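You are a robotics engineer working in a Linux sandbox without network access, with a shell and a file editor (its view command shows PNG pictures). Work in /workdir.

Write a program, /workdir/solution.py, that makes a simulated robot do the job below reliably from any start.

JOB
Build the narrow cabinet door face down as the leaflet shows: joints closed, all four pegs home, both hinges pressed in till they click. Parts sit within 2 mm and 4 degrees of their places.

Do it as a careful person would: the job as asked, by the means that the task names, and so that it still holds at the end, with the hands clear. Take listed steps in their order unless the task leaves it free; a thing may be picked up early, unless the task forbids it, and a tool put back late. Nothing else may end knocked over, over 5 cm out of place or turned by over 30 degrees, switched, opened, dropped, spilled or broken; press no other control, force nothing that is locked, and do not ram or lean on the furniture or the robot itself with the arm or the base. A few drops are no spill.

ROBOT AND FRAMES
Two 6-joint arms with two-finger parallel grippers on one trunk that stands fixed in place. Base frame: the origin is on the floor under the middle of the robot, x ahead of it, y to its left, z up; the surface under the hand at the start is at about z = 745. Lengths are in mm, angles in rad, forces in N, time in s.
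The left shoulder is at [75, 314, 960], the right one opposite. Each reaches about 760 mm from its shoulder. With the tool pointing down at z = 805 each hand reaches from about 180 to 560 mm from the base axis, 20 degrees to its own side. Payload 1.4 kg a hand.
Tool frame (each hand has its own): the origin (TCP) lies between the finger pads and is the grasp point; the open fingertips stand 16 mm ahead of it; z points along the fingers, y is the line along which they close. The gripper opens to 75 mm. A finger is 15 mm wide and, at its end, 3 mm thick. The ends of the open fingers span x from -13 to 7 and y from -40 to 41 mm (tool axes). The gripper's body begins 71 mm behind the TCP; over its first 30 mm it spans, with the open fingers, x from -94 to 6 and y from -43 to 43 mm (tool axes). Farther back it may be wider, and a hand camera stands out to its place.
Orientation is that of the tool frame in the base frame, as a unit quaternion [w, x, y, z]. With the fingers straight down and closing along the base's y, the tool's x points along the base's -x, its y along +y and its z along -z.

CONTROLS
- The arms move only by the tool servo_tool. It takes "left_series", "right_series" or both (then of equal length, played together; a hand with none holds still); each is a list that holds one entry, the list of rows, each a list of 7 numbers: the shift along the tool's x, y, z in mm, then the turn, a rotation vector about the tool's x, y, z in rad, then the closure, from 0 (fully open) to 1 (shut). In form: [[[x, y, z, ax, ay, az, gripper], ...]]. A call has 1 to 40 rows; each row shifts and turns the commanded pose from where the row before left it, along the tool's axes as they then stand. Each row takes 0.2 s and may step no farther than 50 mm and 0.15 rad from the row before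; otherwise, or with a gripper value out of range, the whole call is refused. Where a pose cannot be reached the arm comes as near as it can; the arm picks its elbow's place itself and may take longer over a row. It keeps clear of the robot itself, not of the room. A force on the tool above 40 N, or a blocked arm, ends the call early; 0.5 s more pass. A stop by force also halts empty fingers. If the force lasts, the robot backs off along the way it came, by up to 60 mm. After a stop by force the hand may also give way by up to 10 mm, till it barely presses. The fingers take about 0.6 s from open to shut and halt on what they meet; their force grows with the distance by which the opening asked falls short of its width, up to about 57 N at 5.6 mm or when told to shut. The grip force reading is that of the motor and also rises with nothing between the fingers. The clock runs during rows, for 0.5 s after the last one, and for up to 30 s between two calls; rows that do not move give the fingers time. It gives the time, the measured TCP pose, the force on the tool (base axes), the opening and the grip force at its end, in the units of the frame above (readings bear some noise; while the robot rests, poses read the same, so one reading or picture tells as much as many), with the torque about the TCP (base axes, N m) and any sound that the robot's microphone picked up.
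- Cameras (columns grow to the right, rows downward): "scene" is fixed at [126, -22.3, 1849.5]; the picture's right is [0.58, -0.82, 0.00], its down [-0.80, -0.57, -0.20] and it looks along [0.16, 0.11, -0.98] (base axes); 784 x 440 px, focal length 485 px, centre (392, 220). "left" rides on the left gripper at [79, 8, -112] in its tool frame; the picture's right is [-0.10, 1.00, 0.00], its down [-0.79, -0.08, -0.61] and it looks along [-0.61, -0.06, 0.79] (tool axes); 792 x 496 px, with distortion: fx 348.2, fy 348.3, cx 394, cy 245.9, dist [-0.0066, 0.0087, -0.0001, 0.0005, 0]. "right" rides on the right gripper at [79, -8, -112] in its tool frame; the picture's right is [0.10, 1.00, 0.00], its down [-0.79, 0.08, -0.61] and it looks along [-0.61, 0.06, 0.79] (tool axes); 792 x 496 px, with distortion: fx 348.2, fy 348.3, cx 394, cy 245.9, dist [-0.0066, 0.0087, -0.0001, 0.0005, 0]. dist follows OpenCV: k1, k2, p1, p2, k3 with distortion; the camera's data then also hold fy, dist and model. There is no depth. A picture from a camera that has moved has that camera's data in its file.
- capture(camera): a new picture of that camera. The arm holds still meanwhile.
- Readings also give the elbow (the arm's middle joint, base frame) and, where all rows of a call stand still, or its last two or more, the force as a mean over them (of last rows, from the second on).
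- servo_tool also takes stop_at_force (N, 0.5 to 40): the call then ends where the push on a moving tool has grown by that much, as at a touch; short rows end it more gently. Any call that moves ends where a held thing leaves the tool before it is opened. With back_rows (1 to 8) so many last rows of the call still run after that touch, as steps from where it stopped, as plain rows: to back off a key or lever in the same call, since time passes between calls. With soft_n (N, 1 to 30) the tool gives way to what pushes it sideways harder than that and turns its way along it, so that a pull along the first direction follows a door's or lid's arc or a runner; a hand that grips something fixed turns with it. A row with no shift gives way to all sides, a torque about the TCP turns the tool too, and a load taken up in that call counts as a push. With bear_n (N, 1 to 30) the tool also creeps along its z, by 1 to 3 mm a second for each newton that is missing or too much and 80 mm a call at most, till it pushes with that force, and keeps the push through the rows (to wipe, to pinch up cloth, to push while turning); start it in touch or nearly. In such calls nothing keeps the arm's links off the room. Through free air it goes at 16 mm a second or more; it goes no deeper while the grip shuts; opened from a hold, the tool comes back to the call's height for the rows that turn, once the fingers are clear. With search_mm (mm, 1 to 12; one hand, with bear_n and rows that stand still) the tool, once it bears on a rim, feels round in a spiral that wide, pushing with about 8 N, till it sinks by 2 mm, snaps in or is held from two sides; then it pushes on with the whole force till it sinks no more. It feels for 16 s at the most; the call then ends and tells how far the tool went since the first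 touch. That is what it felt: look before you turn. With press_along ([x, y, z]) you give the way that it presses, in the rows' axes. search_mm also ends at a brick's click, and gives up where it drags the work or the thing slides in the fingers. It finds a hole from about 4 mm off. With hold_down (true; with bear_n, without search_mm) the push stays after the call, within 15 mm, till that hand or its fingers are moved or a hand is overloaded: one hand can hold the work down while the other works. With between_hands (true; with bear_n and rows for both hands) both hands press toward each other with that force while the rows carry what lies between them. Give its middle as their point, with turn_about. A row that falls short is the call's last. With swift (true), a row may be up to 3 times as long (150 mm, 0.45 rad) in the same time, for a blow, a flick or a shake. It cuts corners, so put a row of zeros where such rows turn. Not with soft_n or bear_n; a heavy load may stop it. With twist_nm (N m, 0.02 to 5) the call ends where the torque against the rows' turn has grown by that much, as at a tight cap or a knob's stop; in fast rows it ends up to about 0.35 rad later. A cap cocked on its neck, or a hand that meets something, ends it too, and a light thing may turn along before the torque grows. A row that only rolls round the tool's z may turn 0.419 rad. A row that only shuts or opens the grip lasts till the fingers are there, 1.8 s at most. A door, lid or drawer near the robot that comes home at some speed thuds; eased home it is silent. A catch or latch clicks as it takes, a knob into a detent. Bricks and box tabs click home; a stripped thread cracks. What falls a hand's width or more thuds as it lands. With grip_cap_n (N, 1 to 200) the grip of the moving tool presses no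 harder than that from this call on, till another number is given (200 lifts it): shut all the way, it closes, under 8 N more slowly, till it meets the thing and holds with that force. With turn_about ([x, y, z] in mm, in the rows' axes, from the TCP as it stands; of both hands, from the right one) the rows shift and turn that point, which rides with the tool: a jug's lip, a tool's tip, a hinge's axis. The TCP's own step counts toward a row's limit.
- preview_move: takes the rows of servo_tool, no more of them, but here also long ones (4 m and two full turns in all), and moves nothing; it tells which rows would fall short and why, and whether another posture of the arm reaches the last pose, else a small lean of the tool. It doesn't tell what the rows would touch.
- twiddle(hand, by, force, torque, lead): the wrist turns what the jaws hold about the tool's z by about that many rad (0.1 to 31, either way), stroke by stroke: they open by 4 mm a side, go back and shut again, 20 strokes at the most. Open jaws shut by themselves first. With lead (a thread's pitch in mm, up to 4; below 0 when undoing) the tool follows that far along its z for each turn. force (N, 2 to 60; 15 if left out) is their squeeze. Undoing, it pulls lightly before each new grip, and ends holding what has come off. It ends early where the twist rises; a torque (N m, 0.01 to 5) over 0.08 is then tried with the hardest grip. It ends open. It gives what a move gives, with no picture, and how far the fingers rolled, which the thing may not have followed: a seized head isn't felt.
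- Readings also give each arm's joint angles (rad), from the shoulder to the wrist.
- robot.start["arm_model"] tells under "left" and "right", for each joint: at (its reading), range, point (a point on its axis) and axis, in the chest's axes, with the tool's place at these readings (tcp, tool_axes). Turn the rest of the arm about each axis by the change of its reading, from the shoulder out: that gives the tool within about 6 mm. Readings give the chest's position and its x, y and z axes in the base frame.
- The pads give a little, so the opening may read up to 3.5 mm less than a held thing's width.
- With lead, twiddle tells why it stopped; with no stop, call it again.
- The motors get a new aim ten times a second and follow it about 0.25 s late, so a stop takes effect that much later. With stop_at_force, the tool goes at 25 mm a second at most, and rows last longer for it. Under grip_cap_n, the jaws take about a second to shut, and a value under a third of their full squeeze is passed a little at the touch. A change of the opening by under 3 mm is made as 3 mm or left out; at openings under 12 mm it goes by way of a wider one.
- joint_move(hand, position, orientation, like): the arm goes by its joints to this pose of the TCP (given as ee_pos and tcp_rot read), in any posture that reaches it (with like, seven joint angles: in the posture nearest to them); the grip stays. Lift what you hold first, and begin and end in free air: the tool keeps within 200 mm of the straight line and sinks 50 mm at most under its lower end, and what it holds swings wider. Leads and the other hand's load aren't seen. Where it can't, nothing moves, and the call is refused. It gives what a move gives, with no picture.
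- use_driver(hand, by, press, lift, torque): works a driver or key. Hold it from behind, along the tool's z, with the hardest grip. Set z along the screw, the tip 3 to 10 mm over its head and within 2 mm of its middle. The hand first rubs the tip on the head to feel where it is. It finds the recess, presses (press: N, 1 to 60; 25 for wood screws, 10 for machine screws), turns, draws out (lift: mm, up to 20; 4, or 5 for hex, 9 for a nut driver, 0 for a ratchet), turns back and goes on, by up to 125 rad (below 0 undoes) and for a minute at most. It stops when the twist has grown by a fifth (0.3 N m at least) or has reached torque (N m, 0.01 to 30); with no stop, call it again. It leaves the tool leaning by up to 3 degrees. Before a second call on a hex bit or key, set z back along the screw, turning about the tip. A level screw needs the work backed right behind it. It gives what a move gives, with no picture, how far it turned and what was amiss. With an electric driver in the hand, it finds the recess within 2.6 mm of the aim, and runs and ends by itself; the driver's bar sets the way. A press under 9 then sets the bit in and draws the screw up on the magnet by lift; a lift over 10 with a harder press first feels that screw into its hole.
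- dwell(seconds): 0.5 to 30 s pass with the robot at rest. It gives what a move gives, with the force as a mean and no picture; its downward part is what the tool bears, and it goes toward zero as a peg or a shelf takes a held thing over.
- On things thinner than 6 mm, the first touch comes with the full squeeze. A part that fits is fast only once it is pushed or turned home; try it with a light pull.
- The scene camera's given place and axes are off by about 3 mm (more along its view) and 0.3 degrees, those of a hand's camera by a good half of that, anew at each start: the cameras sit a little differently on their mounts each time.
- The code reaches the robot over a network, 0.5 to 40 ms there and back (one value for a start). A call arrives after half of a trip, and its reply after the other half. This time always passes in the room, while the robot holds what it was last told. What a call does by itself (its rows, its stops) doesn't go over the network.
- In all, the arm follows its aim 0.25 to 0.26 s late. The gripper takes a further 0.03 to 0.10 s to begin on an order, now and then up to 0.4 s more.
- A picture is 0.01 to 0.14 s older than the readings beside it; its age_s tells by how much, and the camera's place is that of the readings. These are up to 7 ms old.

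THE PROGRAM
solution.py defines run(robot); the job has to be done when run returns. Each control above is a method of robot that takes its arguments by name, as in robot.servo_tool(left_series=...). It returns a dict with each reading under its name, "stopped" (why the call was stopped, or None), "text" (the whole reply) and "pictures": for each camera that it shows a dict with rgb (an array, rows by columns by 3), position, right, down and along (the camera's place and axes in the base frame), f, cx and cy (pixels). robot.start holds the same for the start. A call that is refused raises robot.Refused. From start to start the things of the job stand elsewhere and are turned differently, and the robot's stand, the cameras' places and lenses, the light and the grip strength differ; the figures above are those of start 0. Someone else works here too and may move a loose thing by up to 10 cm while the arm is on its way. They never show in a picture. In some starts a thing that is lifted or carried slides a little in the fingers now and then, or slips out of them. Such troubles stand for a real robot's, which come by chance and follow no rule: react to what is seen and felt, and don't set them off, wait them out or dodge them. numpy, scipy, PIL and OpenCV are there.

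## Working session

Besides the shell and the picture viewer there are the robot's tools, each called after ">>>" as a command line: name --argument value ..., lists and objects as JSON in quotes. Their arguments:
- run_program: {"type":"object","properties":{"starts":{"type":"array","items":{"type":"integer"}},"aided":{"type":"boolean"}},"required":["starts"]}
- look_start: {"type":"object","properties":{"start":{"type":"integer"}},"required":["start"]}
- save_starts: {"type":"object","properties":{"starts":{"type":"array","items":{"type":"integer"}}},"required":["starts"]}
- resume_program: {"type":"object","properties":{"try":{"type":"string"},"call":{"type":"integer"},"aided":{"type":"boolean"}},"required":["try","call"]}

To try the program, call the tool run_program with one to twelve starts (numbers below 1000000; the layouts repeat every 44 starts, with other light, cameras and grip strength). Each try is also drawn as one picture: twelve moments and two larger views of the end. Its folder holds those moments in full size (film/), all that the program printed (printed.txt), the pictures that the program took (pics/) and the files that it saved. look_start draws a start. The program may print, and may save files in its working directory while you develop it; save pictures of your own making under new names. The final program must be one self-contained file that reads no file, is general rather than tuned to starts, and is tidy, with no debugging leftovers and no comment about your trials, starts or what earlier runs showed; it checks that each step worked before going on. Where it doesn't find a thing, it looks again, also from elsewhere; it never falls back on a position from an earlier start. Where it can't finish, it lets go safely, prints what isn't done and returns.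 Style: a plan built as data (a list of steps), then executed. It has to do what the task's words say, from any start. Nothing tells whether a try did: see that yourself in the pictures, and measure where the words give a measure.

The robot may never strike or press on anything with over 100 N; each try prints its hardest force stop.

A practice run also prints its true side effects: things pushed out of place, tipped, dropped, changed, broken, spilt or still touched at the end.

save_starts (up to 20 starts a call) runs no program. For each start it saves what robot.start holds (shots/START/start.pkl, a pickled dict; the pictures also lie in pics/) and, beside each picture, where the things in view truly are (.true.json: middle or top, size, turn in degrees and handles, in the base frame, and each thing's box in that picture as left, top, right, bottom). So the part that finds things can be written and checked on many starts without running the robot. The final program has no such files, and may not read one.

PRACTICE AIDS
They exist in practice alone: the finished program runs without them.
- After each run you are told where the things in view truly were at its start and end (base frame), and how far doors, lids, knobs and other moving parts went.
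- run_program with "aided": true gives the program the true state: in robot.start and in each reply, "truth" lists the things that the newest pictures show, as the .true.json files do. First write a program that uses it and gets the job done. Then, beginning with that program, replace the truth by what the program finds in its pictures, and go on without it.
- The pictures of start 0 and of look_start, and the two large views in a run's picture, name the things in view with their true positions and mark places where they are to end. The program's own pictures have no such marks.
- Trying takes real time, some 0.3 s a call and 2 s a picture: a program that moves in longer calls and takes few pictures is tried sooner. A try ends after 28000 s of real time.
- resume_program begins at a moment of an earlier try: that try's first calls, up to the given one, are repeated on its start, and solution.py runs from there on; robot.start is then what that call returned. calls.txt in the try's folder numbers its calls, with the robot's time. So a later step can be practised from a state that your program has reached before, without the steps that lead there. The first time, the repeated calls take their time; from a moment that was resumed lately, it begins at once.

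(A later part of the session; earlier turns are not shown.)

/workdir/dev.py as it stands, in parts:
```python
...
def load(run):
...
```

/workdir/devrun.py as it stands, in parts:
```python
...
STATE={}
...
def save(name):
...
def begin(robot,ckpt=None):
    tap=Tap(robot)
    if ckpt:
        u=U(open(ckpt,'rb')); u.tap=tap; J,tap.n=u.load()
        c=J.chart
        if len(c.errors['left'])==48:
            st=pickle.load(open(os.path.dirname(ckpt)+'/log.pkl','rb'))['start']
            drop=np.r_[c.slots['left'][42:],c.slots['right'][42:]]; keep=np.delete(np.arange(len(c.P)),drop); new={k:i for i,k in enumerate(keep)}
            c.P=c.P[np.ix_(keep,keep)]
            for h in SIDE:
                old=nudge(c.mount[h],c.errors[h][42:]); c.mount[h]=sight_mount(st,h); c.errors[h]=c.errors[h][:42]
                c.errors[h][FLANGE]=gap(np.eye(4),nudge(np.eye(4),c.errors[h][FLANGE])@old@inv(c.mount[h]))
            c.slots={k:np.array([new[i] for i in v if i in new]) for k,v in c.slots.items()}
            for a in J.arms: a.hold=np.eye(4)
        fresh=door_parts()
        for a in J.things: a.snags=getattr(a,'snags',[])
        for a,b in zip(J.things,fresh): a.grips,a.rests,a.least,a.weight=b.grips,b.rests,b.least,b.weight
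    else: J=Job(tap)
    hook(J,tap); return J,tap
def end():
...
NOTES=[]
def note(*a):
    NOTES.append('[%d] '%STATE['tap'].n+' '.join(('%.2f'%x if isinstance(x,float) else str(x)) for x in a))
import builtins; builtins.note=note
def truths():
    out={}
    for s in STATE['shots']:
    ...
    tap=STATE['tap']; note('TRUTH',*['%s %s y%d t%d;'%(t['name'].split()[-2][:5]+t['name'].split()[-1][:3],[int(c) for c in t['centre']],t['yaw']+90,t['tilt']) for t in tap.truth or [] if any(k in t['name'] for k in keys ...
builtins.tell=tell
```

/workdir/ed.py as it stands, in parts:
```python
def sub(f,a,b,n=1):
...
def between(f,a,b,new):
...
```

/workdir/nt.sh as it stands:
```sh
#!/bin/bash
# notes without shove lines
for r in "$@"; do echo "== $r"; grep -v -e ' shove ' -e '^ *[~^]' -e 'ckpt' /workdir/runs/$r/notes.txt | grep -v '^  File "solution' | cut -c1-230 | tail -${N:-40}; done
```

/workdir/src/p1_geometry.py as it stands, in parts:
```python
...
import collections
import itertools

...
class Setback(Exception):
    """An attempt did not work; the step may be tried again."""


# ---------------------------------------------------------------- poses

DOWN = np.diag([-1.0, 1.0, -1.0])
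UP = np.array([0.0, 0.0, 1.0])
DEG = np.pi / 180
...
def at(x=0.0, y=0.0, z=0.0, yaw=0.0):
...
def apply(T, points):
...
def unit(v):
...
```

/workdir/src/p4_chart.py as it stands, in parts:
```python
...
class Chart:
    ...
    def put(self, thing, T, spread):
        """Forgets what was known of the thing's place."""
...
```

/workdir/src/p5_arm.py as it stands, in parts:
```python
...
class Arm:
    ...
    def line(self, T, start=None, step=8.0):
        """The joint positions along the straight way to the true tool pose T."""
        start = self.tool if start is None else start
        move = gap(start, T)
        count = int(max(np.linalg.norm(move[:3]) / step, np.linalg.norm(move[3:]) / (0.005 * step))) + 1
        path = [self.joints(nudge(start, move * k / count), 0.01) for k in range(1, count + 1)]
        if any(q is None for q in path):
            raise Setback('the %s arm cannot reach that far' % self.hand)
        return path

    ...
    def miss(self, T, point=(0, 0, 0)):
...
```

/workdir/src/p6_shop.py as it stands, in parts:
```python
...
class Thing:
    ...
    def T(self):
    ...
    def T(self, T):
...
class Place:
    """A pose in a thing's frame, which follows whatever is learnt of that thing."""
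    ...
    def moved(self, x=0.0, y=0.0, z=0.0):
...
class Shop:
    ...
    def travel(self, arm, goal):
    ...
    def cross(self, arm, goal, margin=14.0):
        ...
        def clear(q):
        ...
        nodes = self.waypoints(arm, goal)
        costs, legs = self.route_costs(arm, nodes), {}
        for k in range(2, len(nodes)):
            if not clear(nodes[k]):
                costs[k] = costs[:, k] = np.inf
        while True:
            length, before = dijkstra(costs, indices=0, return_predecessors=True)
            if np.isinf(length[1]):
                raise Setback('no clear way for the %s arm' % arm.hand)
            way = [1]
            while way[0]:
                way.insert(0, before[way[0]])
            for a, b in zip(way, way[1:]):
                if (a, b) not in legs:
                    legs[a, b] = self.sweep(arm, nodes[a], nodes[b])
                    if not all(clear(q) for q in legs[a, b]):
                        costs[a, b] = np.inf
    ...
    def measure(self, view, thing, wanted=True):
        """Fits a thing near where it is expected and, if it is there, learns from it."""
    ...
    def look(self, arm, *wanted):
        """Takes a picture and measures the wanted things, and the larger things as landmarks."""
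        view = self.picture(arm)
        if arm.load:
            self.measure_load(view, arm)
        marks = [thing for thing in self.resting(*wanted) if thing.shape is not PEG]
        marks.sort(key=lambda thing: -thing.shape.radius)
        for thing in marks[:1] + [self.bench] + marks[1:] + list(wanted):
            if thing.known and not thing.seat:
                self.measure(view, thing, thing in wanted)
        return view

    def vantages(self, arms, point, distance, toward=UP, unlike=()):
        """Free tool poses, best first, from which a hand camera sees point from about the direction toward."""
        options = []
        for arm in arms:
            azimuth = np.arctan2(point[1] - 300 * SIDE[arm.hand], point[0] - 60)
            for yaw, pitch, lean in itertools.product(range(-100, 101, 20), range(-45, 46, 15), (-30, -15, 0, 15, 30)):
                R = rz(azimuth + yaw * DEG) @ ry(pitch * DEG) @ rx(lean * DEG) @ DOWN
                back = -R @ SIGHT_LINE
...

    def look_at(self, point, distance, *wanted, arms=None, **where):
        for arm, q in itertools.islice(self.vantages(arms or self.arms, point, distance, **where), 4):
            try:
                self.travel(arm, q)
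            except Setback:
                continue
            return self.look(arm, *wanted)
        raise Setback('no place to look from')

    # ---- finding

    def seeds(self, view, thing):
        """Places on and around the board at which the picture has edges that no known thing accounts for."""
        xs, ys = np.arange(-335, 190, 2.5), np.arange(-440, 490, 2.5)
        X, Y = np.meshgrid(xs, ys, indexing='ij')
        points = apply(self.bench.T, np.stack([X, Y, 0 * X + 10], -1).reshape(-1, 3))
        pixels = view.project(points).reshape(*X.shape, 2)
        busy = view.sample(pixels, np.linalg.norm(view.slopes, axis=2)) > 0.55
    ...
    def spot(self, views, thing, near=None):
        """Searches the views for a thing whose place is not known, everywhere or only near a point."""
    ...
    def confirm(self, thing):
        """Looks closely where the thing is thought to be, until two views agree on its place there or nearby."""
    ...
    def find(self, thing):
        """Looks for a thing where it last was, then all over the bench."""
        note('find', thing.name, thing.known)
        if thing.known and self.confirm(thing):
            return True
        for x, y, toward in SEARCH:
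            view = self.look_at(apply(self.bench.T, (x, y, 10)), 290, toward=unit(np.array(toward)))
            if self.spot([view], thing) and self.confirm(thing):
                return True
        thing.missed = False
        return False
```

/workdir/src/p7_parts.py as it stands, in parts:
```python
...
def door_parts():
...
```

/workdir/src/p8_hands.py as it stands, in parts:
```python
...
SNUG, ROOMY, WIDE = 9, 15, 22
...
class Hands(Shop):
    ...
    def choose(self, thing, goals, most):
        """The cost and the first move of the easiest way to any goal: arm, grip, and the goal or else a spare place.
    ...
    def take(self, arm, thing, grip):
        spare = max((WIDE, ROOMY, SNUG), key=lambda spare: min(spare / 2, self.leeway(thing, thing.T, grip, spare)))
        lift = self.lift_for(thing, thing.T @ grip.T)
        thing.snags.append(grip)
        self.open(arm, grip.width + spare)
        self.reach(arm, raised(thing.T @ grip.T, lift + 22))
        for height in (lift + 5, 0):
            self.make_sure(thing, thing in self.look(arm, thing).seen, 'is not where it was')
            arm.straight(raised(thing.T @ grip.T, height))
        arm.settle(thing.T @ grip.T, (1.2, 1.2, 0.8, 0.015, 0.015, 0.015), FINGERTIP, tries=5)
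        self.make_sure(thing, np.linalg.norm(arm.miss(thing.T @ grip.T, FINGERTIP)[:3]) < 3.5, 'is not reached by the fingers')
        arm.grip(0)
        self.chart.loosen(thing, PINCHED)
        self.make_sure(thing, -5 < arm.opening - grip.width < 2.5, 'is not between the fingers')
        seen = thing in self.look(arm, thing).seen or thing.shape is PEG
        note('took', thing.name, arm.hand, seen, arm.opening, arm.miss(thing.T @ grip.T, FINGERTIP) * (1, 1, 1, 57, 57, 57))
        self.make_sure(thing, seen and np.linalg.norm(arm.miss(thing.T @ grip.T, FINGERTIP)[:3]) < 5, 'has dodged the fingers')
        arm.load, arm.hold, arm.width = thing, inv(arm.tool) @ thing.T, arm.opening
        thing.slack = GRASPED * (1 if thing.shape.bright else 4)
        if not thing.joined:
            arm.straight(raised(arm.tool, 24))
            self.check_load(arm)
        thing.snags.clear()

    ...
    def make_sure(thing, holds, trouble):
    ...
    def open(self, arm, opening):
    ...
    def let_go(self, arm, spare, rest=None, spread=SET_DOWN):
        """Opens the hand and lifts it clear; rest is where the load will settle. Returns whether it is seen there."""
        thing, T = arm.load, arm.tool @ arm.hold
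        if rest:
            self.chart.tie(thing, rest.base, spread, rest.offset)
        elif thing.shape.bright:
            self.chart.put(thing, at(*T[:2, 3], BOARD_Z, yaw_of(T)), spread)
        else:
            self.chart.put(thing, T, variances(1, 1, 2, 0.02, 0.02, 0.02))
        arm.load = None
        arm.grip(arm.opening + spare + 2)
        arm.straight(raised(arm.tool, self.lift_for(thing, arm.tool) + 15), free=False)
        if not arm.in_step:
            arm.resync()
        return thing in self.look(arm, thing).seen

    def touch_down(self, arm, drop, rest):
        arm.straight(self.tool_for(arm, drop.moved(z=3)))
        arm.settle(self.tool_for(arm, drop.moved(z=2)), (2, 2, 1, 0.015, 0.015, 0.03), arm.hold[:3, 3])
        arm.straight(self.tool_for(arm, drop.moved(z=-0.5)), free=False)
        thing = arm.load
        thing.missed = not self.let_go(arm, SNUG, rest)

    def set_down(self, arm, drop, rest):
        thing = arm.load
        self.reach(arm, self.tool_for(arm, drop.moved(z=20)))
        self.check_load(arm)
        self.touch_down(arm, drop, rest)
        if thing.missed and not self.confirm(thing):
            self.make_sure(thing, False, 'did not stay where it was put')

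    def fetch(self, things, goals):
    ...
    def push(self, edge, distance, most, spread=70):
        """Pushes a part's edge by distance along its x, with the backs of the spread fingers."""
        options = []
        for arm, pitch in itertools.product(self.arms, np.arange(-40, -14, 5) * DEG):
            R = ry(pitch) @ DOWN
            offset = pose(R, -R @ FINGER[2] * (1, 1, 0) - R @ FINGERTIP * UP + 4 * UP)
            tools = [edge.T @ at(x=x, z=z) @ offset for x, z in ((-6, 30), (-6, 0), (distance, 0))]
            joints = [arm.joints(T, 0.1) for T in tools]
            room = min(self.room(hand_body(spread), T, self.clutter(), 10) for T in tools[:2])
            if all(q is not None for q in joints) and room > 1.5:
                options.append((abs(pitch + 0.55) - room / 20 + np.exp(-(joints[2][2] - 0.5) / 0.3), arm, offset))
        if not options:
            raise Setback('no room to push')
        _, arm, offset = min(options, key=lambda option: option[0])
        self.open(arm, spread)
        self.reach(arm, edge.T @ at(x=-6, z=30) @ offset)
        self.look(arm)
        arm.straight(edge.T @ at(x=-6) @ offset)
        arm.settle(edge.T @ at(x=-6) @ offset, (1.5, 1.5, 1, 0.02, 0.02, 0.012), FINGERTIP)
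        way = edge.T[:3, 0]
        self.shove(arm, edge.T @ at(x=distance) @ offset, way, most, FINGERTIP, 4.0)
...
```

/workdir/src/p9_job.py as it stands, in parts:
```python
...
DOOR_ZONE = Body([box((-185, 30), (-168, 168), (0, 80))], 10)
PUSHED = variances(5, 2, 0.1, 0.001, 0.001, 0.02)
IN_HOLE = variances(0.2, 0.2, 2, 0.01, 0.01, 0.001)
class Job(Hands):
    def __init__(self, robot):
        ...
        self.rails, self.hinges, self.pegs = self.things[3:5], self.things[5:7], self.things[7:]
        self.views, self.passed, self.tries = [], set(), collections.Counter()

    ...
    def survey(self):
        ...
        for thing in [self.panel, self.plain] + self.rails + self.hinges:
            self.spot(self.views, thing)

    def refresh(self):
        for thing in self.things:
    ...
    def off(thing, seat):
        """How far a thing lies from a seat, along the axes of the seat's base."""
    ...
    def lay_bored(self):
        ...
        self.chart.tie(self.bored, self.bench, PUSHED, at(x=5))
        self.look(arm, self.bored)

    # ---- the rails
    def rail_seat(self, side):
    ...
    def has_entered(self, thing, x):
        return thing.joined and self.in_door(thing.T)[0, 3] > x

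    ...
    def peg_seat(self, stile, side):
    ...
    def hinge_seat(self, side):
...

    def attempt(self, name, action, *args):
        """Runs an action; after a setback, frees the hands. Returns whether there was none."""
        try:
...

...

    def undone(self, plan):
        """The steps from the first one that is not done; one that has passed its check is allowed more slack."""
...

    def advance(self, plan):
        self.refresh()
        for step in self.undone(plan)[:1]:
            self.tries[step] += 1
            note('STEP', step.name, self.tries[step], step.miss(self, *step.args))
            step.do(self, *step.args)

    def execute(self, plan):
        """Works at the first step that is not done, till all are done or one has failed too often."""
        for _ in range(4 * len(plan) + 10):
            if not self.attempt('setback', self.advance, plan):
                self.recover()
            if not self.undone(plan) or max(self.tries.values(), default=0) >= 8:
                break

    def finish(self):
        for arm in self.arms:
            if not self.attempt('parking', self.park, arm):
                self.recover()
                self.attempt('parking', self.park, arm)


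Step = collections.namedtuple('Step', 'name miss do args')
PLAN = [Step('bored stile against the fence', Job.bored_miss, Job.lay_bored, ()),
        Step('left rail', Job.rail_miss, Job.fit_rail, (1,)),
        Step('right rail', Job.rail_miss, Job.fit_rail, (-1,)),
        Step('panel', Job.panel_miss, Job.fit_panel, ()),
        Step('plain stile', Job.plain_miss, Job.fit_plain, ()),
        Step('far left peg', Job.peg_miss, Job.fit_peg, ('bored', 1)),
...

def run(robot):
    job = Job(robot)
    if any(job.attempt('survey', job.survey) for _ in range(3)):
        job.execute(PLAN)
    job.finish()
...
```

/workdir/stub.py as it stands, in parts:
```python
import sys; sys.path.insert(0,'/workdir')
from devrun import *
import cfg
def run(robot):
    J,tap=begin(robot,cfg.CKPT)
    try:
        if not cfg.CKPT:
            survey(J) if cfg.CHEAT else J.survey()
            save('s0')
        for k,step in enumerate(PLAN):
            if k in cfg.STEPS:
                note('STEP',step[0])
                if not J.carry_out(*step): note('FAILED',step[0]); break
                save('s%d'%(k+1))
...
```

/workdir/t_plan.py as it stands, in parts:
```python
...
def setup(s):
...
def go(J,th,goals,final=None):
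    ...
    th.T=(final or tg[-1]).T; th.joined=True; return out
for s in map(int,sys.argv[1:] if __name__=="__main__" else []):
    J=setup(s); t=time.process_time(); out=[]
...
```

```bash
cd /workdir; python3 - <<'EOF'
from ed import sub,between
sub('src/p6_shop.py',"""                self.measure(view, thing, thing in wanted)
        return view
""","""                self.measure(view, thing, thing in wanted)
        if arm.load:
            arm.load.T = view.tool @ arm.hold
        return view

    def watch(self, arm, thing):
        \"\"\"Looks at a thing that has just been moved; returns whether it is where it should be.\"\"\"
        thing.missed = thing not in self.look(arm, thing).seen
        return not thing.missed
""")
sub('src/p6_shop.py',"""            view = self.look_at(apply(self.bench.T, (x, y, 10)), 290, toward=unit(np.array(toward)))
            if self.spot([view], thing) and self.confirm(thing):
                return True
""","""            with contextlib.suppress(OutOfSight):
                view = self.look_at(apply(self.bench.T, (x, y, 10)), 290, toward=unit(np.array(toward)))
                if self.spot([view], thing) and self.confirm(thing):
                    return True
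""")
between('src/p6_shop.py',"    def look_at(","    # ---- finding",'''    def look_at(self, point, distance, *wanted, arms=None, **where):
        for arm, q in itertools.islice(self.vantages(arms or self.arms, point, distance, **where), 6):
            with contextlib.suppress(OutOfReach):
                self.travel(arm, q)
                return self.look(arm, *wanted)
        raise OutOfReach('no place to look from')

''')
sub('src/p6_shop.py',"suppress(OutOfSight)","suppress(OutOfReach)")
sub('src/p6_shop.py',"raise Setback('no clear way","raise OutOfReach('no clear way")
sub('src/p5_arm.py',"raise Setback('the %s arm cannot reach","raise OutOfReach('the %s arm cannot reach")
sub('src/p8_hands.py',"raise Setback('the %s arm cannot reach","raise OutOfReach('the %s arm cannot reach")
sub('src/p1_geometry.py','''tried again."""

''','''tried again."""


class OutOfReach(Setback):
    """A move was not begun, because the arm has no way there."""

''')
sub('src/p1_geometry.py',"import itertools","import contextlib\nimport itertools")
sub('src/p8_hands.py',"        return thing in self.look(arm, thing).seen\n","        return self.watch(arm, thing)\n")
sub('src/p8_hands.py',"""        thing = arm.load
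        thing.missed = not self.let_go(arm, SNUG, rest)
""","""        return self.let_go(arm, SNUG, rest)
""")
sub('src/p8_hands.py',"""        self.touch_down(arm, drop, rest)
        if thing.missed and not self.confirm(thing):
            self.make_sure(thing, False, 'did not stay where it was put')
""","""        self.make_sure(thing, self.touch_down(arm, drop, rest) or self.confirm(thing), 'did not stay where it was put')
""")
sub('src/p8_hands.py',"+ 4 * UP)","+ 5.5 * UP)")
sub('src/p9_job.py',"        self.look(arm, self.bored)\n","        self.watch(arm, self.bored)\n")
sub('src/p9_job.py',"        self.look(arm, thing)\n","        self.watch(arm, thing)\n")
sub('src/p9_job.py',"        return thing.joined and self.in_door","        return thing.joined and not thing.missed and self.in_door")
sub('src/p9_job.py',"self.views, self.passed, self.tries = [], set(), collections.Counter()","self.views, self.passed, self.tries, self.left = [], set(), collections.Counter(), []")
between('src/p9_job.py',"    def advance(","    def finish(",'''    def advance(self, plan):
        self.refresh()
        self.left = self.undone(plan)
        for step in self.left[:1]:
            self.tries[step] += 1
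            if self.tries[step] <= MOST_TRIES:
                note('STEP', step.name, self.tries[step], step.miss(self, *step.args))
                step.do(self, *step.args)

    def execute(self, plan):
        """Works at the first step that is not done, till all are done or one has failed too often; returns the rest."""
        self.left = plan
        if any(self.bench.known and self.views or self.attempt(self.survey) for _ in range(3)):
            for _ in range(5 * len(plan)):
                if self.left and self.tries[self.left[0]] <= MOST_TRIES:
                    self.attempt(self.advance, plan)
        for arm in self.arms:
            any(self.attempt(self.park, arm) for _ in range(2))
        return self.left


''')
between('src/p9_job.py',"    def finish(","Step = ","")
between('src/p9_job.py',"    def attempt(","    def undone(",'''    def attempt(self, action, *args, recoveries=3):
        """Runs an action and returns whether it worked; after a setback, frees the hands."""
        try:
            action(*args)
            return True
        except (Setback, self.robot.Refused) as trouble:
            print('Setback: %s' % trouble)
            note('SETBACK %s' % trouble)
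        if recoveries:
            self.attempt(self.free_hands, recoveries=recoveries - 1)
        return False

''')
sub('src/p9_job.py',"any(self.bench.known and self.views or self.attempt(self.survey) for _ in range(3))","any(self.attempt(self.survey) for _ in range(3))")
between('src/p9_job.py',"def run(robot):",None,'''def run(robot):
    left = Job(robot).execute(PLAN)
    print('Not done: ' + ', '.join(step.name for step in left) if left else 'The door is built.')
''')
sub('src/p9_job.py',"PUSHED = ","MOST_TRIES = 8\nPUSHED = ")
sub('src/p9_job.py',"""            self.spot(self.views, thing)
""","""            self.spot(self.views, thing)
        self.views = []
""")
between('devrun.py',"        c=J.chart\n","        fresh=door_parts()","")
sub('devrun.py',"builtins.tell=tell","builtins.tell=tell\nbuiltins.checkpoint=lambda step: save('s%d'%(PLAN.index(step)))")
open('stub.py','w').write('''import sys; sys.path.insert(0,'/workdir')
from devrun import *
import cfg
def run(robot):
    J,tap=begin(robot,cfg.CKPT)
    try:
        if cfg.CKPT: J.survey=None; del J.survey; type(J).survey=lambda s: None; J.tries.clear()
        if hasattr(cfg,'setup'): cfg.setup(J)
        left=J.execute([s for k,s in enumerate(PLAN) if k in cfg.STEPS])
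        note('END',[s.name for s in left],'time',tap.time,'cpu',time.process_time())
    except Exception: note(traceback.format_exc())
    finally: end()
''')
open('cfg.py','w').write("CKPT=None; STEPS=range(11)\n")
sub('devrun.py',"    NOTES.append(","    if 'tap' not in STATE: return\n    NOTES.append(")
sub('devrun.py',"for x in a))\n","for x in a))\n    if not isinstance(STATE['tap'].r.start,dict) or STATE['tap'].r.start: open('notes.txt','a').write(NOTES[-1]+'\\n')\n")
between('t_plan.py',"for s in map(",None,'''def near(J,c,seat): return min([t for t in c if not t.joined],key=lambda t:np.linalg.norm(J.off(t,seat)[:2]) if t.known else 1e9)
for s in map(int,sys.argv[1:] if __name__=="__main__" else []):
    J=setup(s); t=time.process_time(); out=[]
    for side in (1,-1):
        seat=J.rail_seat(side); out.append(go(J,near(J,J.rails,seat),[[seat.moved(-32,-2*side),seat]]))
    out.append(go(J,J.panel,[[Place(J.bored,at(x,0,0,yaw)) for x in (-110,-72)] for yaw in (0,np.pi)],Place(J.bored,at(-50))))
    out.append(go(J,J.plain,[[Place(J.bored,at(x,0,0,np.pi)) for x in (-132,-116)]],Place(J.bored,at(-100,0,0,np.pi)))); out.append('|')
    if not J.plain.known: J.chart.put(J.plain,J.bored.T@at(-100,0,0,np.pi),np.eye(6)); J.plain.known=True
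    for step in PLAN[5:9]:
        seat=J.peg_seat(*step.args); goals=[[Place(seat.base,seat.offset@at(z=z,yaw=yaw*DEG)) for z in (20,0)] for yaw in range(0,360,15)]
        out.append(go(J,min([p for p in J.pegs if not p.joined],key=lambda p:J.choose(p,goals,3)[0]),goals))
    out.append('|')
    for side in (1,-1):
        seat=J.hinge_seat(side); goals=[[seat.moved(z=15),seat]]
        out.append(go(J,min([p for p in J.hinges if not p.joined],key=lambda p:J.choose(p,goals,3)[0] if p.known else 1e9),goals))
    print(s,J.bench.T[:2,3],' '.join(out),'%.0fs'%(time.process_time()-t),flush=True)
''')
EOF
cp stub.py solution.py; (timeout 550 python3 t_plan.py $(seq 0 2 43) > /tmp/a.txt 2>&1 & timeout 550 python3 t_plan.py $(seq 1 2 43) > /tmp/b.txt 2>&1; wait); sort -n /tmp/a.txt /tmp/b.txt
```

```text
0 [501.  46.] l0 r10 r10 ll10 | l10 l29 l19 l10 | l19 llr40 49s
1 [451.  96.] rl10 r0 r10 lr10 | l0 l19 l10 l0 | l19 llr40 68s
2 [561. 115.] l10 r19 rl10 ll10 | l10 l29 l19 l10 | ll19 lr50 37s
3 [551.  46.] rl10 r10 r19 ll10 | l19 l40 l29 l10 | lrl50 lrl50 51s
4 [501.  96.] rl10 r0 r19 ll10 | l10 l19 l10 l10 | l19 lrl40 55s
5 [451.  46.] l29 rr10 r10 lr10 | l0 l19 l10 l0 | l19 l19 43s
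6 [501. 146.] l10 rl10 r29 l0 | l10 l19 l10 l10 | ll19 lrl29 56s
7 [500. -54.] rl10 r10 r10 lr10 | l10 r40 l29 l10 | l29 llr29 52s
8 [551.  96.] l10 r19 r29 l10 | l10 l29 l19 l10 | ll19 lrl50 44s
9 [461. 111.] l10 l40 r19 lr10 | l0 l10 l10 l0 | lr59 llr50 73s
10 [600.  -4.] rl19 r19 r29 lr19 | l29 l50 l40 l10 | l40 lr50 26s
11 [455.  61.] l0 l40 r10 lr10 | l0 l19 l10 l0 | lr50 llr29 65s
12 [451.  96.] l0 rr10 r10 lr10 | l0 l19 l10 l0 | l19 l19 49s
13 [500.  -4.] l10 r0 r10 ll10 | l10 l40 l29 l10 | lr50 lr50 38s
14 [501.  46.] ll10 r10 r10 ll10 | l10 l29 l19 l10 | lr50 lrl40 52s
15 [551.  96.] l10 r19 r29 l10 | l10 l29 l19 l10 | l29 l29 27s
16 [557. 108.] l10 rr19 r29 l19 | l10 l29 l19 l10 | ll19 lrl50 43s
17 [607.  12.] l29 r19 r29 ll19 | l29 l50 l40 l10 | l50 l59 19s
18 [558.  -1.] rl10 r10 r19 lr10 | l19 l50 l29 l10 | rl50 lr50 30s
19 [550.  -4.] l29 r10 r10 lr10 | l19 l40 l29 l10 | lr50 llr40 42s
20 [559.   7.] l10 r10 r19 lr10 | l19 l40 l29 l10 | rl50 lr40 31s
21 [550.  -4.] r40 rr10 r10 lr10 | l19 l40 l29 l10 | rl50 rlr50 43s
```

>>> run_program --starts '[0,9,17,13,41,30]' --aided true

```text
start 0: the program ran to its end; ended at 2952 s after 1397 calls; force stops 1, the hardest at 198 N; side effects: none; picture: runs/028_start0/film.png
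truly, at the start (base frame, mm): bored stile middle [501.0, 46.0, 763.0], turned -90.0 degrees; plain stile middle [367.0, 427.0, 763.0], turned -6.0 degrees; door rail middle [266.0, -87.0, 763.0], turned -81.0 degrees; door rail middle [310.0, -289.0, 763.0], turned 90.0 degrees; raised door panel middle [455.0, -239.0, 760.0], turned -90.0 degrees; walnut peg middle [451.0, 326.0, 772.0], turned -90.0 degrees; walnut peg middle [451.0, 281.0, 772.0], turned -90.0 degrees; walnut peg middle [501.0, 326.0, 772.0], turned -90.0 degrees; walnut peg middle [501.0, 281.0, 772.0], turned -90.0 degrees; press-in hinge middle [290.0, 304.0, 790.0], turned -90.0 degrees; press-in hinge middle [224.0, 250.0, 760.0], turned -89.0 degrees; door layout board middle [488.0, 46.0, 756.0], turned -90.0 degrees; cabinet door leaflet middle [651.0, 46.0, 887.0], turned -90.0 degrees
truly, at the end (base frame, mm): bored stile middle [503.0, 48.0, 763.0], turned -89.0 degrees; plain stile middle [401.0, 49.0, 763.0], turned 91.0 degrees; door rail middle [451.0, 173.0, 763.0], turned -91.0 degrees; door rail middle [454.0, -75.0, 763.0], turned 89.0 degrees; raised door panel middle [452.0, 47.0, 760.0], turned -90.0 degrees; walnut peg middle [412.0, 173.0, 775.0], turned -101.0 degrees; walnut peg middle [489.0, 172.0, 775.0], turned -79.0 degrees; walnut peg middle [415.0, -74.0, 775.0], turned 169.0 degrees; walnut peg middle [492.0, -76.0, 775.0], turned -78.0 degrees; press-in hinge middle [562.0, 108.0, 801.0], turned -89.0 degrees; press-in hinge middle [478.0, 118.0, 782.0], turned -104.0 degrees; folded orange t-shirt middle [404.0, -531.0, 774.0], turned -89.0 degrees; folded orange t-shirt middle [412.0, -528.0, 754.0], turned -91.0 degrees; door layout board middle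 [489.0, 46.0, 756.0], turned -90.0 degrees
Setback: the hinge does not find its hole
Setback: the left arm was stopped: stopped in row 4 (left hand): the arm was blocked; the commanded pose is now the measured one
Setback: the part is not to be found
Setback: the part is not to be found
Setback: the part is not to be found
Setback: the part is not to be found
Setback: the part is not to be found
Setback: the part is not to be found

start 9: the program ran to its end; ended at 733 s after 380 calls; force stops 0; side effects: none; picture: runs/028_start9/film.png
truly, at the start (base frame, mm): bored stile middle [461.0, 111.0, 763.0], turned -90.0 degrees; plain stile middle [359.0, 477.0, 763.0], turned 0.0 degrees; door rail middle [271.0, -32.0, 763.0], turned -174.0 degrees; door rail middle [243.0, -162.0, 763.0], turned -31.0 degrees; raised door panel middle [414.0, -173.0, 760.0], turned -90.0 degrees; walnut peg middle [414.0, 392.0, 772.0], turned -90.0 degrees; walnut peg middle [413.0, 347.0, 772.0], turned -90.0 degrees; walnut peg middle [464.0, 391.0, 772.0], turned -90.0 degrees; walnut peg middle [463.0, 346.0, 772.0], turned -90.0 degrees; press-in hinge middle [227.0, 367.0, 766.0], turned 46.0 degrees; press-in hinge middle [322.0, 385.0, 766.0], turned -78.0 degrees; door layout board middle [449.0, 111.0, 756.0], turned -90.0 degrees; cabinet door leaflet middle [612.0, 110.0, 887.0], turned -90.0 degrees
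truly, at the end (base frame, mm): bored stile middle [467.0, 111.0, 763.0], turned -90.0 degrees; plain stile middle [351.0, 111.0, 763.0], turned 89.0 degrees; door rail middle [417.0, 235.0, 763.0], turned -90.0 degrees; door rail middle [416.0, -13.0, 763.0], turned 90.0 degrees; raised door panel middle [418.0, 110.0, 760.0], turned -90.0 degrees; walnut peg middle [414.0, 392.0, 772.0], turned -90.0 degrees; walnut peg middle [413.0, 347.0, 772.0], turned -90.0 degrees; walnut peg middle [464.0, 391.0, 772.0], turned -90.0 degrees; walnut peg middle [463.0, 346.0, 772.0], turned -90.0 degrees; press-in hinge middle [227.0, 367.0, 766.0], turned 46.0 degrees; press-in hinge middle [322.0, 385.0, 766.0], turned -78.0 degrees; folded orange t-shirt middle [354.0, -481.0, 774.0], turned -89.0 degrees; folded orange t-shirt middle [362.0, -478.0, 754.0], turned -91.0 degrees; door layout board middle [449.0, 111.0, 756.0], turned -90.0 degrees; cabinet door leaflet middle [612.0, 110.0, 887.0], turned -90.0 degrees
Setback: the left arm cannot reach that far
Setback: the rail is not where it was
Setback: the left arm cannot reach that far
Setback: the left arm cannot reach that far
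Setback: no room to push
Setback: no room to push
Setback: no room to push
Setback: no room to push
Setback: no room to push
Setback: no room to push
Setback: no room to push
Setback: no room to push

start 17: the program ran to its end; ended at 2654 s after 1199 calls; force stops 0; side effects: none; picture: runs/028_start17/film.png
truly, at the start (base frame, mm): bored stile middle [607.0, 12.0, 763.0], turned -91.0 degrees; plain stile middle [512.0, 380.0, 763.0], turned -1.0 degrees; door rail middle [381.0, -127.0, 763.0], turned 145.0 degrees; door rail middle [351.0, -291.0, 763.0], turned -10.0 degrees; raised door panel middle [555.0, -271.0, 760.0], turned -91.0 degrees; walnut peg middle [615.0, 292.0, 772.0], turned -91.0 degrees; press-in hinge middle [404.0, 276.0, 790.0], turned -91.0 degrees; press-in hinge middle [484.0, 274.0, 790.0], turned -91.0 degrees; folded orange t-shirt middle [504.0, -581.0, 774.0], turned -89.0 degrees; folded orange t-shirt middle [513.0, -578.0, 754.0], turned -91.0 degrees
truly, at the end (base frame, mm): bored stile middle [612.0, 10.0, 763.0], turned -91.0 degrees; plain stile middle [511.0, 12.0, 763.0], turned 89.0 degrees; door rail middle [565.0, 135.0, 763.0], turned -91.0 degrees; door rail middle [560.0, -113.0, 763.0], turned 89.0 degrees; raised door panel middle [563.0, 10.0, 760.0], turned -91.0 degrees; walnut peg middle [598.0, -114.0, 775.0], turned -77.0 degrees; walnut peg middle [523.0, -121.0, 777.0], turned -140.0 degrees; walnut peg middle [615.0, 292.0, 772.0], turned -91.0 degrees; walnut peg middle [603.0, 134.0, 775.0], turned -61.0 degrees; press-in hinge middle [404.0, 276.0, 790.0], turned -91.0 degrees; press-in hinge middle [484.0, 274.0, 790.0], turned -91.0 degrees; folded orange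 t-shirt middle [504.0, -581.0, 774.0], turned -89.0 degrees; folded orange t-shirt middle [513.0, -578.0, 754.0], turned -91.0 degrees
Setback: the rail is not reached by the fingers
Setback: the panel is not where it was
Setback: the peg is not reached by the fingers
Setback: the left arm cannot reach that far
Setback: the left arm cannot reach that far
Setback: the peg is not where it was
Setback: the peg is not where it was
Setback: the peg is not where it was
Setback: the peg is not where it was
Setback: the peg is not where it was
Setback: no grip takes the peg to its place

start 13: the program ran to its end; ended at 1047 s after 635 calls; force stops 1, the hardest at 52 N; side effects: none; picture: runs/028_start13/film.png
truly, at the start (base frame, mm): bored stile middle [500.0, -4.0, 763.0], turned -90.0 degrees; plain stile middle [383.0, 412.0, 762.0], turned 5.0 degrees; door rail middle [295.0, -191.0, 763.0], turned 73.0 degrees; door rail middle [372.0, -75.0, 763.0], turned -96.0 degrees; raised door panel middle [455.0, -289.0, 760.0], turned -90.0 degrees; walnut peg middle [451.0, 276.0, 772.0], turned -90.0 degrees; walnut peg middle [451.0, 231.0, 772.0], turned -90.0 degrees; walnut peg middle [501.0, 276.0, 772.0], turned -90.0 degrees; walnut peg middle [501.0, 231.0, 772.0], turned -90.0 degrees; press-in hinge middle [531.0, 285.0, 766.0], turned -139.0 degrees; press-in hinge middle [351.0, 318.0, 766.0], turned -124.0 degrees; door layout board middle [488.0, -4.0, 756.0], turned -90.0 degrees; cabinet door leaflet middle [651.0, -4.0, 887.0], turned -90.0 degrees
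truly, at the end (base frame, mm): bored stile middle [505.0, -7.0, 763.0], turned -90.0 degrees; plain stile middle [404.0, -5.0, 763.0], turned 90.0 degrees; door rail middle [454.0, -130.0, 763.0], turned 89.0 degrees; door rail middle [455.0, 118.0, 763.0], turned -91.0 degrees; raised door panel middle [456.0, -7.0, 760.0], turned -90.0 degrees; walnut peg middle [494.0, 117.0, 775.0], turned -79.0 degrees; walnut peg middle [417.0, 119.0, 775.0], turned -101.0 degrees; walnut peg middle [492.0, -131.0, 775.0], turned -169.0 degrees; walnut peg middle [416.0, -129.0, 775.0], turned -90.0 degrees; press-in hinge middle [508.0, -69.0, 798.0], turned -90.0 degrees; press-in hinge middle [508.0, 55.0, 798.0], turned -90.0 degrees; folded orange t-shirt middle [404.0, -581.0, 774.0], turned -89.0 degrees; folded orange t-shirt middle [412.0, -578.0, 754.0], turned -91.0 degrees

start 41: the program ran to its end; ended at 587 s after 322 calls; force stops 0; side effects: none; picture: runs/028_start41/film.png
truly, at the start (base frame, mm): bored stile middle [450.0, -4.0, 763.0], turned -90.0 degrees; plain stile middle [332.0, 400.0, 763.0], turned 4.0 degrees; door rail middle [252.0, -102.0, 763.0], turned -31.0 degrees; door rail middle [217.0, -243.0, 763.0], turned -94.0 degrees; raised door panel middle [405.0, -289.0, 760.0], turned -90.0 degrees; walnut peg middle [401.0, 276.0, 772.0], turned -90.0 degrees; walnut peg middle [401.0, 231.0, 772.0], turned -90.0 degrees; walnut peg middle [451.0, 276.0, 772.0], turned -90.0 degrees; walnut peg middle [451.0, 231.0, 772.0], turned -90.0 degrees; press-in hinge middle [222.0, 274.0, 766.0], turned -45.0 degrees; press-in hinge middle [530.0, 330.0, 766.0], turned 93.0 degrees; door layout board middle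 [438.0, -4.0, 756.0], turned -90.0 degrees; cabinet door leaflet middle [601.0, -4.0, 887.0], turned -90.0 degrees
truly, at the end (base frame, mm): bored stile middle [456.0, -5.0, 763.0], turned -90.0 degrees; plain stile middle [339.0, -4.0, 763.0], turned 90.0 degrees; door rail middle [406.0, 119.0, 763.0], turned -91.0 degrees; door rail middle [406.0, -129.0, 763.0], turned 89.0 degrees; raised door panel middle [407.0, -5.0, 760.0], turned -90.0 degrees; walnut peg middle [401.0, 276.0, 772.0], turned -90.0 degrees; walnut peg middle [401.0, 231.0, 772.0], turned -90.0 degrees; walnut peg middle [451.0, 231.0, 772.0], turned -90.0 degrees; press-in hinge middle [222.0, 274.0, 766.0], turned -45.0 degrees; press-in hinge middle [531.0, 328.0, 766.0], turned 95.0 degrees; folded orange t-shirt middle [354.0, -581.0, 774.0], turned -89.0 degrees; folded orange t-shirt middle [362.0, -578.0, 754.0], turned -91.0 degrees
Setback: the right arm cannot reach that far
Setback: no room to push
Setback: no room to push
Setback: no room to push
Setback: no room to push
Setback: no room to push
Setback: no room to push
Setback: no room to push
Setback: no room to push

start 30: the program ran to its end; ended at 636 s after 405 calls; force stops 0; side effects: none; picture: runs/028_start30/film.png
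truly, at the start (base frame, mm): bored stile middle [451.0, 146.0, 763.0], turned -90.0 degrees; plain stile middle [346.0, 511.0, 763.0], turned 0.0 degrees; door rail middle [235.0, 47.0, 763.0], turned -112.0 degrees; door rail middle [246.0, -197.0, 763.0], turned 98.0 degrees; raised door panel middle [405.0, -139.0, 760.0], turned -90.0 degrees; walnut peg middle [401.0, 426.0, 772.0], turned -90.0 degrees; walnut peg middle [401.0, 381.0, 772.0], turned -90.0 degrees; walnut peg middle [451.0, 426.0, 772.0], turned -90.0 degrees; walnut peg middle [451.0, 381.0, 772.0], turned -90.0 degrees; press-in hinge middle [240.0, 404.0, 790.0], turned -90.0 degrees; press-in hinge middle [334.0, 446.0, 766.0], turned -175.0 degrees; door layout board middle [438.0, 146.0, 756.0], turned -90.0 degrees; cabinet door leaflet middle [601.0, 146.0, 887.0], turned -90.0 degrees
truly, at the end (base frame, mm): bored stile middle [456.0, 146.0, 763.0], turned -90.0 degrees; plain stile middle [339.0, 145.0, 763.0], turned 90.0 degrees; door rail middle [406.0, 270.0, 763.0], turned -90.0 degrees; door rail middle [403.0, 22.0, 763.0], turned 90.0 degrees; raised door panel middle [404.0, 146.0, 760.0], turned -88.0 degrees; press-in hinge middle [240.0, 404.0, 790.0], turned -90.0 degrees; press-in hinge middle [334.0, 445.0, 766.0], turned -175.0 degrees; folded orange t-shirt middle [354.0, -431.0, 774.0], turned -89.0 degrees; folded orange t-shirt middle [363.0, -428.0, 754.0], turned -91.0 degrees; door layout board middle [438.0, 146.0, 756.0], turned -90.0 degrees; cabinet door leaflet middle [601.0, 146.0, 887.0], turned -90.0 degrees
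Setback: no room to push
Setback: no room to push
Setback: no room to push
Setback: no room to push
Setback: no room to push
Setback: no room to push
Setback: no room to push
```

```bash
cd /workdir; N=200 ./nt.sh 028_start13 | cut -c1-200
```

```text
== 028_start13
[32] find plain stile True
[34] find panel True
[38] find rail True
[40] PASSED bored stile against the fence
[40] STEP left rail 1 130.05
[42] fetch rail left 0.75 True [-128.62  -71.      0.07] 0.01 grip [-3.    0.   19.68] [ 0.17  0.   -0.98]
[54] took rail left True 51.10 [ 0.4  -0.12  0.16 -0.36 -0.21  0.05]
[91] depth [-0.03 -0.05  0.25 -0.    0.   -0.  ]
[94] door rai [-50.2 123.8   0.1] -0.3; stile [ 5.4 -0.6  0. ]
[94] TRUTH boredsti [506, -5, 763] y0 t0; doorrai [295, -191, 763] y163 t0; doorrai [456, 119, 763] y0 t0;
[94] PASSED left rail
[94] STEP right rail 1 100.48
[94] fetch rail right 2.95 True [-210.77 -186.45   -0.08] 0.01 grip [ 1.7 -0.  18.7] [ 0.  0. -1.]
[103] took rail right True 51.20 [ 0.3   0.    0.37  0.05 -0.1  -0.36]
[137] depth [-0.81  0.17  0.91 -0.    0.01 -0.  ]
[140] door rai [ -50.4 -124.1    0.1] -180.0; rai [-50.1 123.9   0.1] -0.3; stile [ 5.4 -0.9  0.1]
[140] TRUTH boredsti [506, -5, 763] y0 t0; doorrai [456, -129, 763] y180 t0; doorrai [456, 119, 763] y0 t0;
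[140] PASSED right rail
[140] STEP panel 1 113.58
[140] fetch panel right 3.06 True [ -50.71 -283.96    0.09] 0.01 grip [-0.   -2.87 19.68] [ 0.    0.17 -0.98]
[147] took panel right True 58.10 [ 0.12 -0.14 -0.25  0.19 -0.2   0.19]
[176] door pan [-72.4  -1.1   0.1] 0.2; rai [ -50.1 -124.5    0.1] -179.8; rai [-50.3 122.5   0.1] -0.1; stile [ 5.6 -0.7  0.1]
[176] TRUTH boredsti [506, -5, 763] y0 t0; doorrai [456, -129, 763] y180 t0; doorrai [456, 118, 763] y1 t0; doorpan [433, -6, 760] y0 t0;
[205] door pan [-48.7  -1.9  -0. ] -0.6; rai [ -50.2 -124.     0. ] -180.0; rai [-50.5 122.7   0. ] 0.3; stile [ 5.6 -0.5  0.1]
[205] TRUTH boredsti [506, -5, 763] y0 t0; plainsti [383, 412, 762] y95 t12; doorrai [456, -130, 763] y180 t0; doorrai [456, 118, 763] y1 t0; doorpan [457, -7, 760] y-1 t0;
[205] PASSED panel
[205] STEP plain stile 1 207.68
[205] fetch plain stile left 8.80 False [-124.12  415.37    0.4 ] 7.48 grip [ 0.   1.7 18.7] [ 0.  0. -1.]
[214] took plain stile left True 52.20 [-0.12 -0.06  0.   -0.01 -0.06  0.02]
[225] fetch plain stile left 4.54 True [-215.    119.94   -0.02] 0.04 grip [-0.   -3.   19.68] [ 0.    0.17 -0.98]
[234] took plain stile left True 51.70 [-0.43 -0.51  0.22  0.3   0.04 -0.18]
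[239] tips [array([-102.43, -123.74,   -0.03]), array([-102.35,  122.78,   -0.07])]
[261] door pla [-113.3   -1.3    0.4] -179.9; pan [-49.4  -1.7   0. ] -0.5; rai [ -50.5 -123.8    0. ] 179.9; rai [-50.3 123.   -0. ] 0.3; stile [ 5.5 -0.7  0.1]
[264] door pla [-113.5   -1.    -0. ] -179.9; pan [-49.4  -1.7   0. ] -0.6; rai [ -50.5 -123.8    0. ] 179.9; rai [-50.3 123.   -0. ] 0.3; stile [ 5.6 -0.7  0.1]
[301] door pla [-99.8  -0.7  -0. ] 179.9; stile [ 6.3 -0.8  0.1]
[301] TRUTH boredsti [506, -5, 763] y0 t0; plainsti [406, -6, 763] y180 t0; doorrai [456, -130, 763] y180 t0; doorrai [456, 118, 763] y0 t0; doorpan [457, -7, 760] y-1 t0;
[301] PASSED plain stile
[301] STEP far left peg 1 inf
[301] fetch peg left 0.86 True [-56.41 280.78  -0.05] 0.06 grip [-3.09  0.   40.  ] [ 0.17  0.   -0.98]
[316] took peg left True 6.60 [ 1.35  0.43  0.8  -0.16 -0.12  0.37]
[318] hold left [ 2.26  0.34 39.37] [ 0.15 -9.68  0.06]
[331] over True [-0.38  0.35 -0.91 -0.01  0.    0.02] [ 2.19  0.43 39.38] [0.63 0.3  0.61]
[334] stooped [-0.05  0.53 13.33 -0.01  0.01  0.02] [ 0.73  0.87 -2.62]
[337] touch [-0.19  0.55  6.87  0.    0.01  0.  ] [ 2.19  0.43 39.38]
[348] pressed 7 [ 0.64  0.26 -0.64 -0.   -0.   -0.  ] [ 2.19  0.43 39.38]
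[351] left True [ 0.    0.01 -0.02 -0.    0.    0.  ]
[351] TRUTH boredsti [506, -6, 763] y0 t0; plainsti [406, -6, 763] y180 t0; walnupeg [495, 118, 775] y0 t0; walnupeg [451, 231, 772] y0 t0; walnupeg [501, 276, 772] y0 t0; walnupeg [501, 231, 772] y0 
[351] PASSED far left peg
[351] STEP far right peg 1 inf
[351] fetch peg left 3.78 True [ -5.53 281.77  -0.08] 0.05 grip [-5.4  -5.4  38.36] [ 0.45  0.45 -0.77]
[360] took peg left True 6.40 [ 0.44  0.34  0.32 -0.05 -0.34  0.44]
[362] hold left [17.9  -0.44 34.46] [ 15.53 -38.22  43.09]
[373] over True [ 0.15 -0.41 -0.05  0.    0.01 -0.02] [18.02 -0.47 36.12] [1.39 0.28 2.79]
[376] stooped [-0.23  0.05 13.91  0.01  0.02 -0.02] [ 1.58 -1.66 -1.5 ]
[379] touch [0.84 1.1  6.06 0.   0.01 0.  ] [17.93 -0.46 36.4 ]
[388] pressed 7 [ 1.85 -0.95 -1.17 -0.   -0.   -0.  ] [17.93 -0.46 36.4 ]
[391] left True [ 2.41  1.19 -0.11 -0.    0.   -0.  ]
[391] TRUTH boredsti [506, -5, 763] y0 t0; plainsti [405, -6, 763] y180 t0; walnupeg [494, 119, 775] y0 t0; walnupeg [451, 231, 772] y0 t0; walnupeg [494, -129, 775] y-75 t0; walnupeg [501, 231, 772] 
[391] PASSED far right peg
[391] STEP near right peg 1 inf
[391] fetch peg left 2.28 True [ -3.75 236.93  -0.07] 0.05 grip [-3.27  3.27 39.73] [ 0.24 -0.24 -0.94]
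[400] took peg left True 6.60 [ 0.03  0.86 -0.13  0.27  0.37 -0.06]
[402] hold left [ 9.26  0.37 38.7 ] [ -7.88 -19.3  -44.05]
[416] over True [-0.2  -0.18  0.67  0.01  0.01  0.01] [ 9.14  0.23 38.69] [0.55 0.27 0.6 ]
[419] stooped [ 1.41 -1.49 14.7  -0.   -0.   -0.  ] [ 0.49 -0.31 -2.55]
[425] touch [-0.53 -0.91  9.36  0.   -0.    0.  ] [ 9.14  0.24 38.69]
[434] pressed 7 [-0.75 -0.16 -0.71  0.    0.    0.  ] [ 9.14  0.24 38.69]
[437] left True [-0.06 -0.06 -0.36  0.   -0.   -0.  ]
[437] TRUTH boredsti [506, -5, 763] y0 t0; plainsti [405, -5, 763] y180 t0; walnupeg [494, 119, 775] y0 t0; walnupeg [451, 231, 772] y0 t0; walnupeg [494, -130, 775] y-78 t0; walnupeg [417, -129, 775]
[437] PASSED near right peg
[437] STEP near left peg 1 inf
[437] fetch peg left 0.78 True [-55.34 236.27  -0.06] 0.05 grip [-0.8  -1.39 40.02] [ 0.  0. -1.]
[446] took peg left True 6.60 [-0.59 -0.83  0.27 -0.04  0.05 -0.21]
[448] hold left [-0.76  0.19 39.74] [ 0.12 -0.05 60.46]
[456] over True [-0.16 -0.02  0.02  0.    0.01  0.03] [-0.83  0.3  39.74] [0.6  0.36 0.6 ]
[458] stooped [ 2.18  0.06 10.06  0.   -0.01  0.02] [ 0.55  0.26 -0.71]
[461] touch [ 1.16 -0.84 10.04  0.   -0.   -0.  ] [-0.83  0.28 39.74]
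[474] pressed 7 [ 0.39  0.22 -0.41  0.    0.   -0.  ] [-0.82  0.25 39.75]
[477] left True [ 0.01 -0.   -0.23  0.    0.   -0.  ]
[477] TRUTH boredsti [506, -5, 763] y0 t0; plainsti [405, -5, 763] y180 t0; walnupeg [494, 119, 775] y8 t0; walnupeg [417, 119, 775] y-15 t0; walnupeg [494, -130, 775] y-78 t0; walnupeg [417, -129, 77
[477] PASSED near left peg
[477] STEP left hinge 1 inf
[477] fetch hinge left 5.50 False [-125.95  303.34   21.72] 103.97 grip [ 9.43  0.   46.61] [-0.94  0.   -0.34]
[485] took hinge left True 17.30 [ 0.17 -1.5  -0.02 -0.16 -0.08 -0.01]
[494] fetch hinge right 0.21 True [-216.03  242.11   -0.05] 0.05 grip [-4.79  0.   59.2 ] [ 0.77  0.   -0.64]
[508] took hinge right True 17.30 [-0.72  0.46 -0.09 -0.19  0.05 -0.13]
[510] hold right [42.05  0.79 42.19] [ 38.14 -37.59  83.39]
[525] over True [-0.33  0.26 -0.54 -0.01  0.02 -0.  ] [43.71  0.52 43.15] [0.65 0.22 1.11]
[528] stooped [-0.91  1.27  6.08 -0.02  0.02  0.  ] [ 0.26  0.84 -0.79]
[531] touch [-0.51  1.8   3.79  0.    0.    0.  ] [43.7   0.47 43.04]
[540] press 9 [-0.73  0.81  1.89 -0.   -0.    0.  ] [  1.12   1.15 -11.54]  None
[541] press 14 [-0.05  0.94  1.41  0.   -0.    0.  ] [  1.51   0.99 -17.26]  None
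[542] press 19 [ 4.    2.44  7.7   0.01 -0.02 -0.01] [  1.45   1.76 -21.79]  stopped in row 7 (right hand): the arm was blocked; the commanded pose is now the measured one
[543] press 25 [18.25  0.7  -5.09 -0.02 -0.13 -0.05] [ 12.49   8.73 -16.82] snap None
[548] TRUTH boredsti [506, -5, 763] y0 t0; plainsti [405, -5, 763] y180 t0; presshin [531, 285, 766] y-49 t105; presshin [509, 57, 798] y0 t0;
[548] PASSED left hinge
[548] STEP right hinge 1 inf
[548] fetch hinge left 8.51 False [ 46.15 264.65  22.88] 105.01 grip [12.58  0.   68.75] [-0.98  0.   -0.17]
[561] took hinge left True 17.30 [ 1.27 -3.35  1.74  0.41  0.24  2.07]
[572] fetch hinge right 0.20 True [-220.83  240.84   -0.06] 0.04 grip [-4.79  0.   59.2 ] [ 0.77  0.   -0.64]
[584] took hinge right True 17.30 [-0.55  0.87  0.59 -0.22  0.28  0.45]
[586] hold right [41.19  0.74 41.92] [ 38.6  -38.5   83.77]
[609] over False [-0.88 -1.88 -0.56 -0.01  0.01 -0.  ] [42.74  0.25 42.12] [0.47 0.23 0.84]
[612] stooped [-1.76 -1.04 10.46 -0.01  0.01 -0.01] [ 0.81  0.47 -2.69]
[620] touch [ 0.28  0.24  2.83 -0.    0.   -0.  ] [42.79  0.19 41.96]
[625] press 9 [ 1.28  1.99  0.01  0.   -0.    0.  ] [ 2.23  1.71 -9.99]  None
[626] press 14 [ 0.45  1.06 -2.33  0.    0.    0.  ] [  2.01   0.66 -15.2 ]  None
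[627] press 19 [ 6.12  1.85  4.24  0.01 -0.02 -0.  ] [  1.8    1.17 -20.47]  stopped in row 7 (right hand): the arm was blocked; the commanded pose is now the measured one
[628] press 25 [17.    0.47 -5.88 -0.02 -0.08 -0.02] [ 15.99   7.12 -19.83] snap None
[633] TRUTH boredsti [505, -7, 763] y0 t0; plainsti [405, -5, 763] y180 t0; presshin [508, -69, 798] y0 t0; presshin [509, 55, 798] y0 t0;
[633] PASSED right hinge
[635] END [] time 1046.50 cpu 202.02
```

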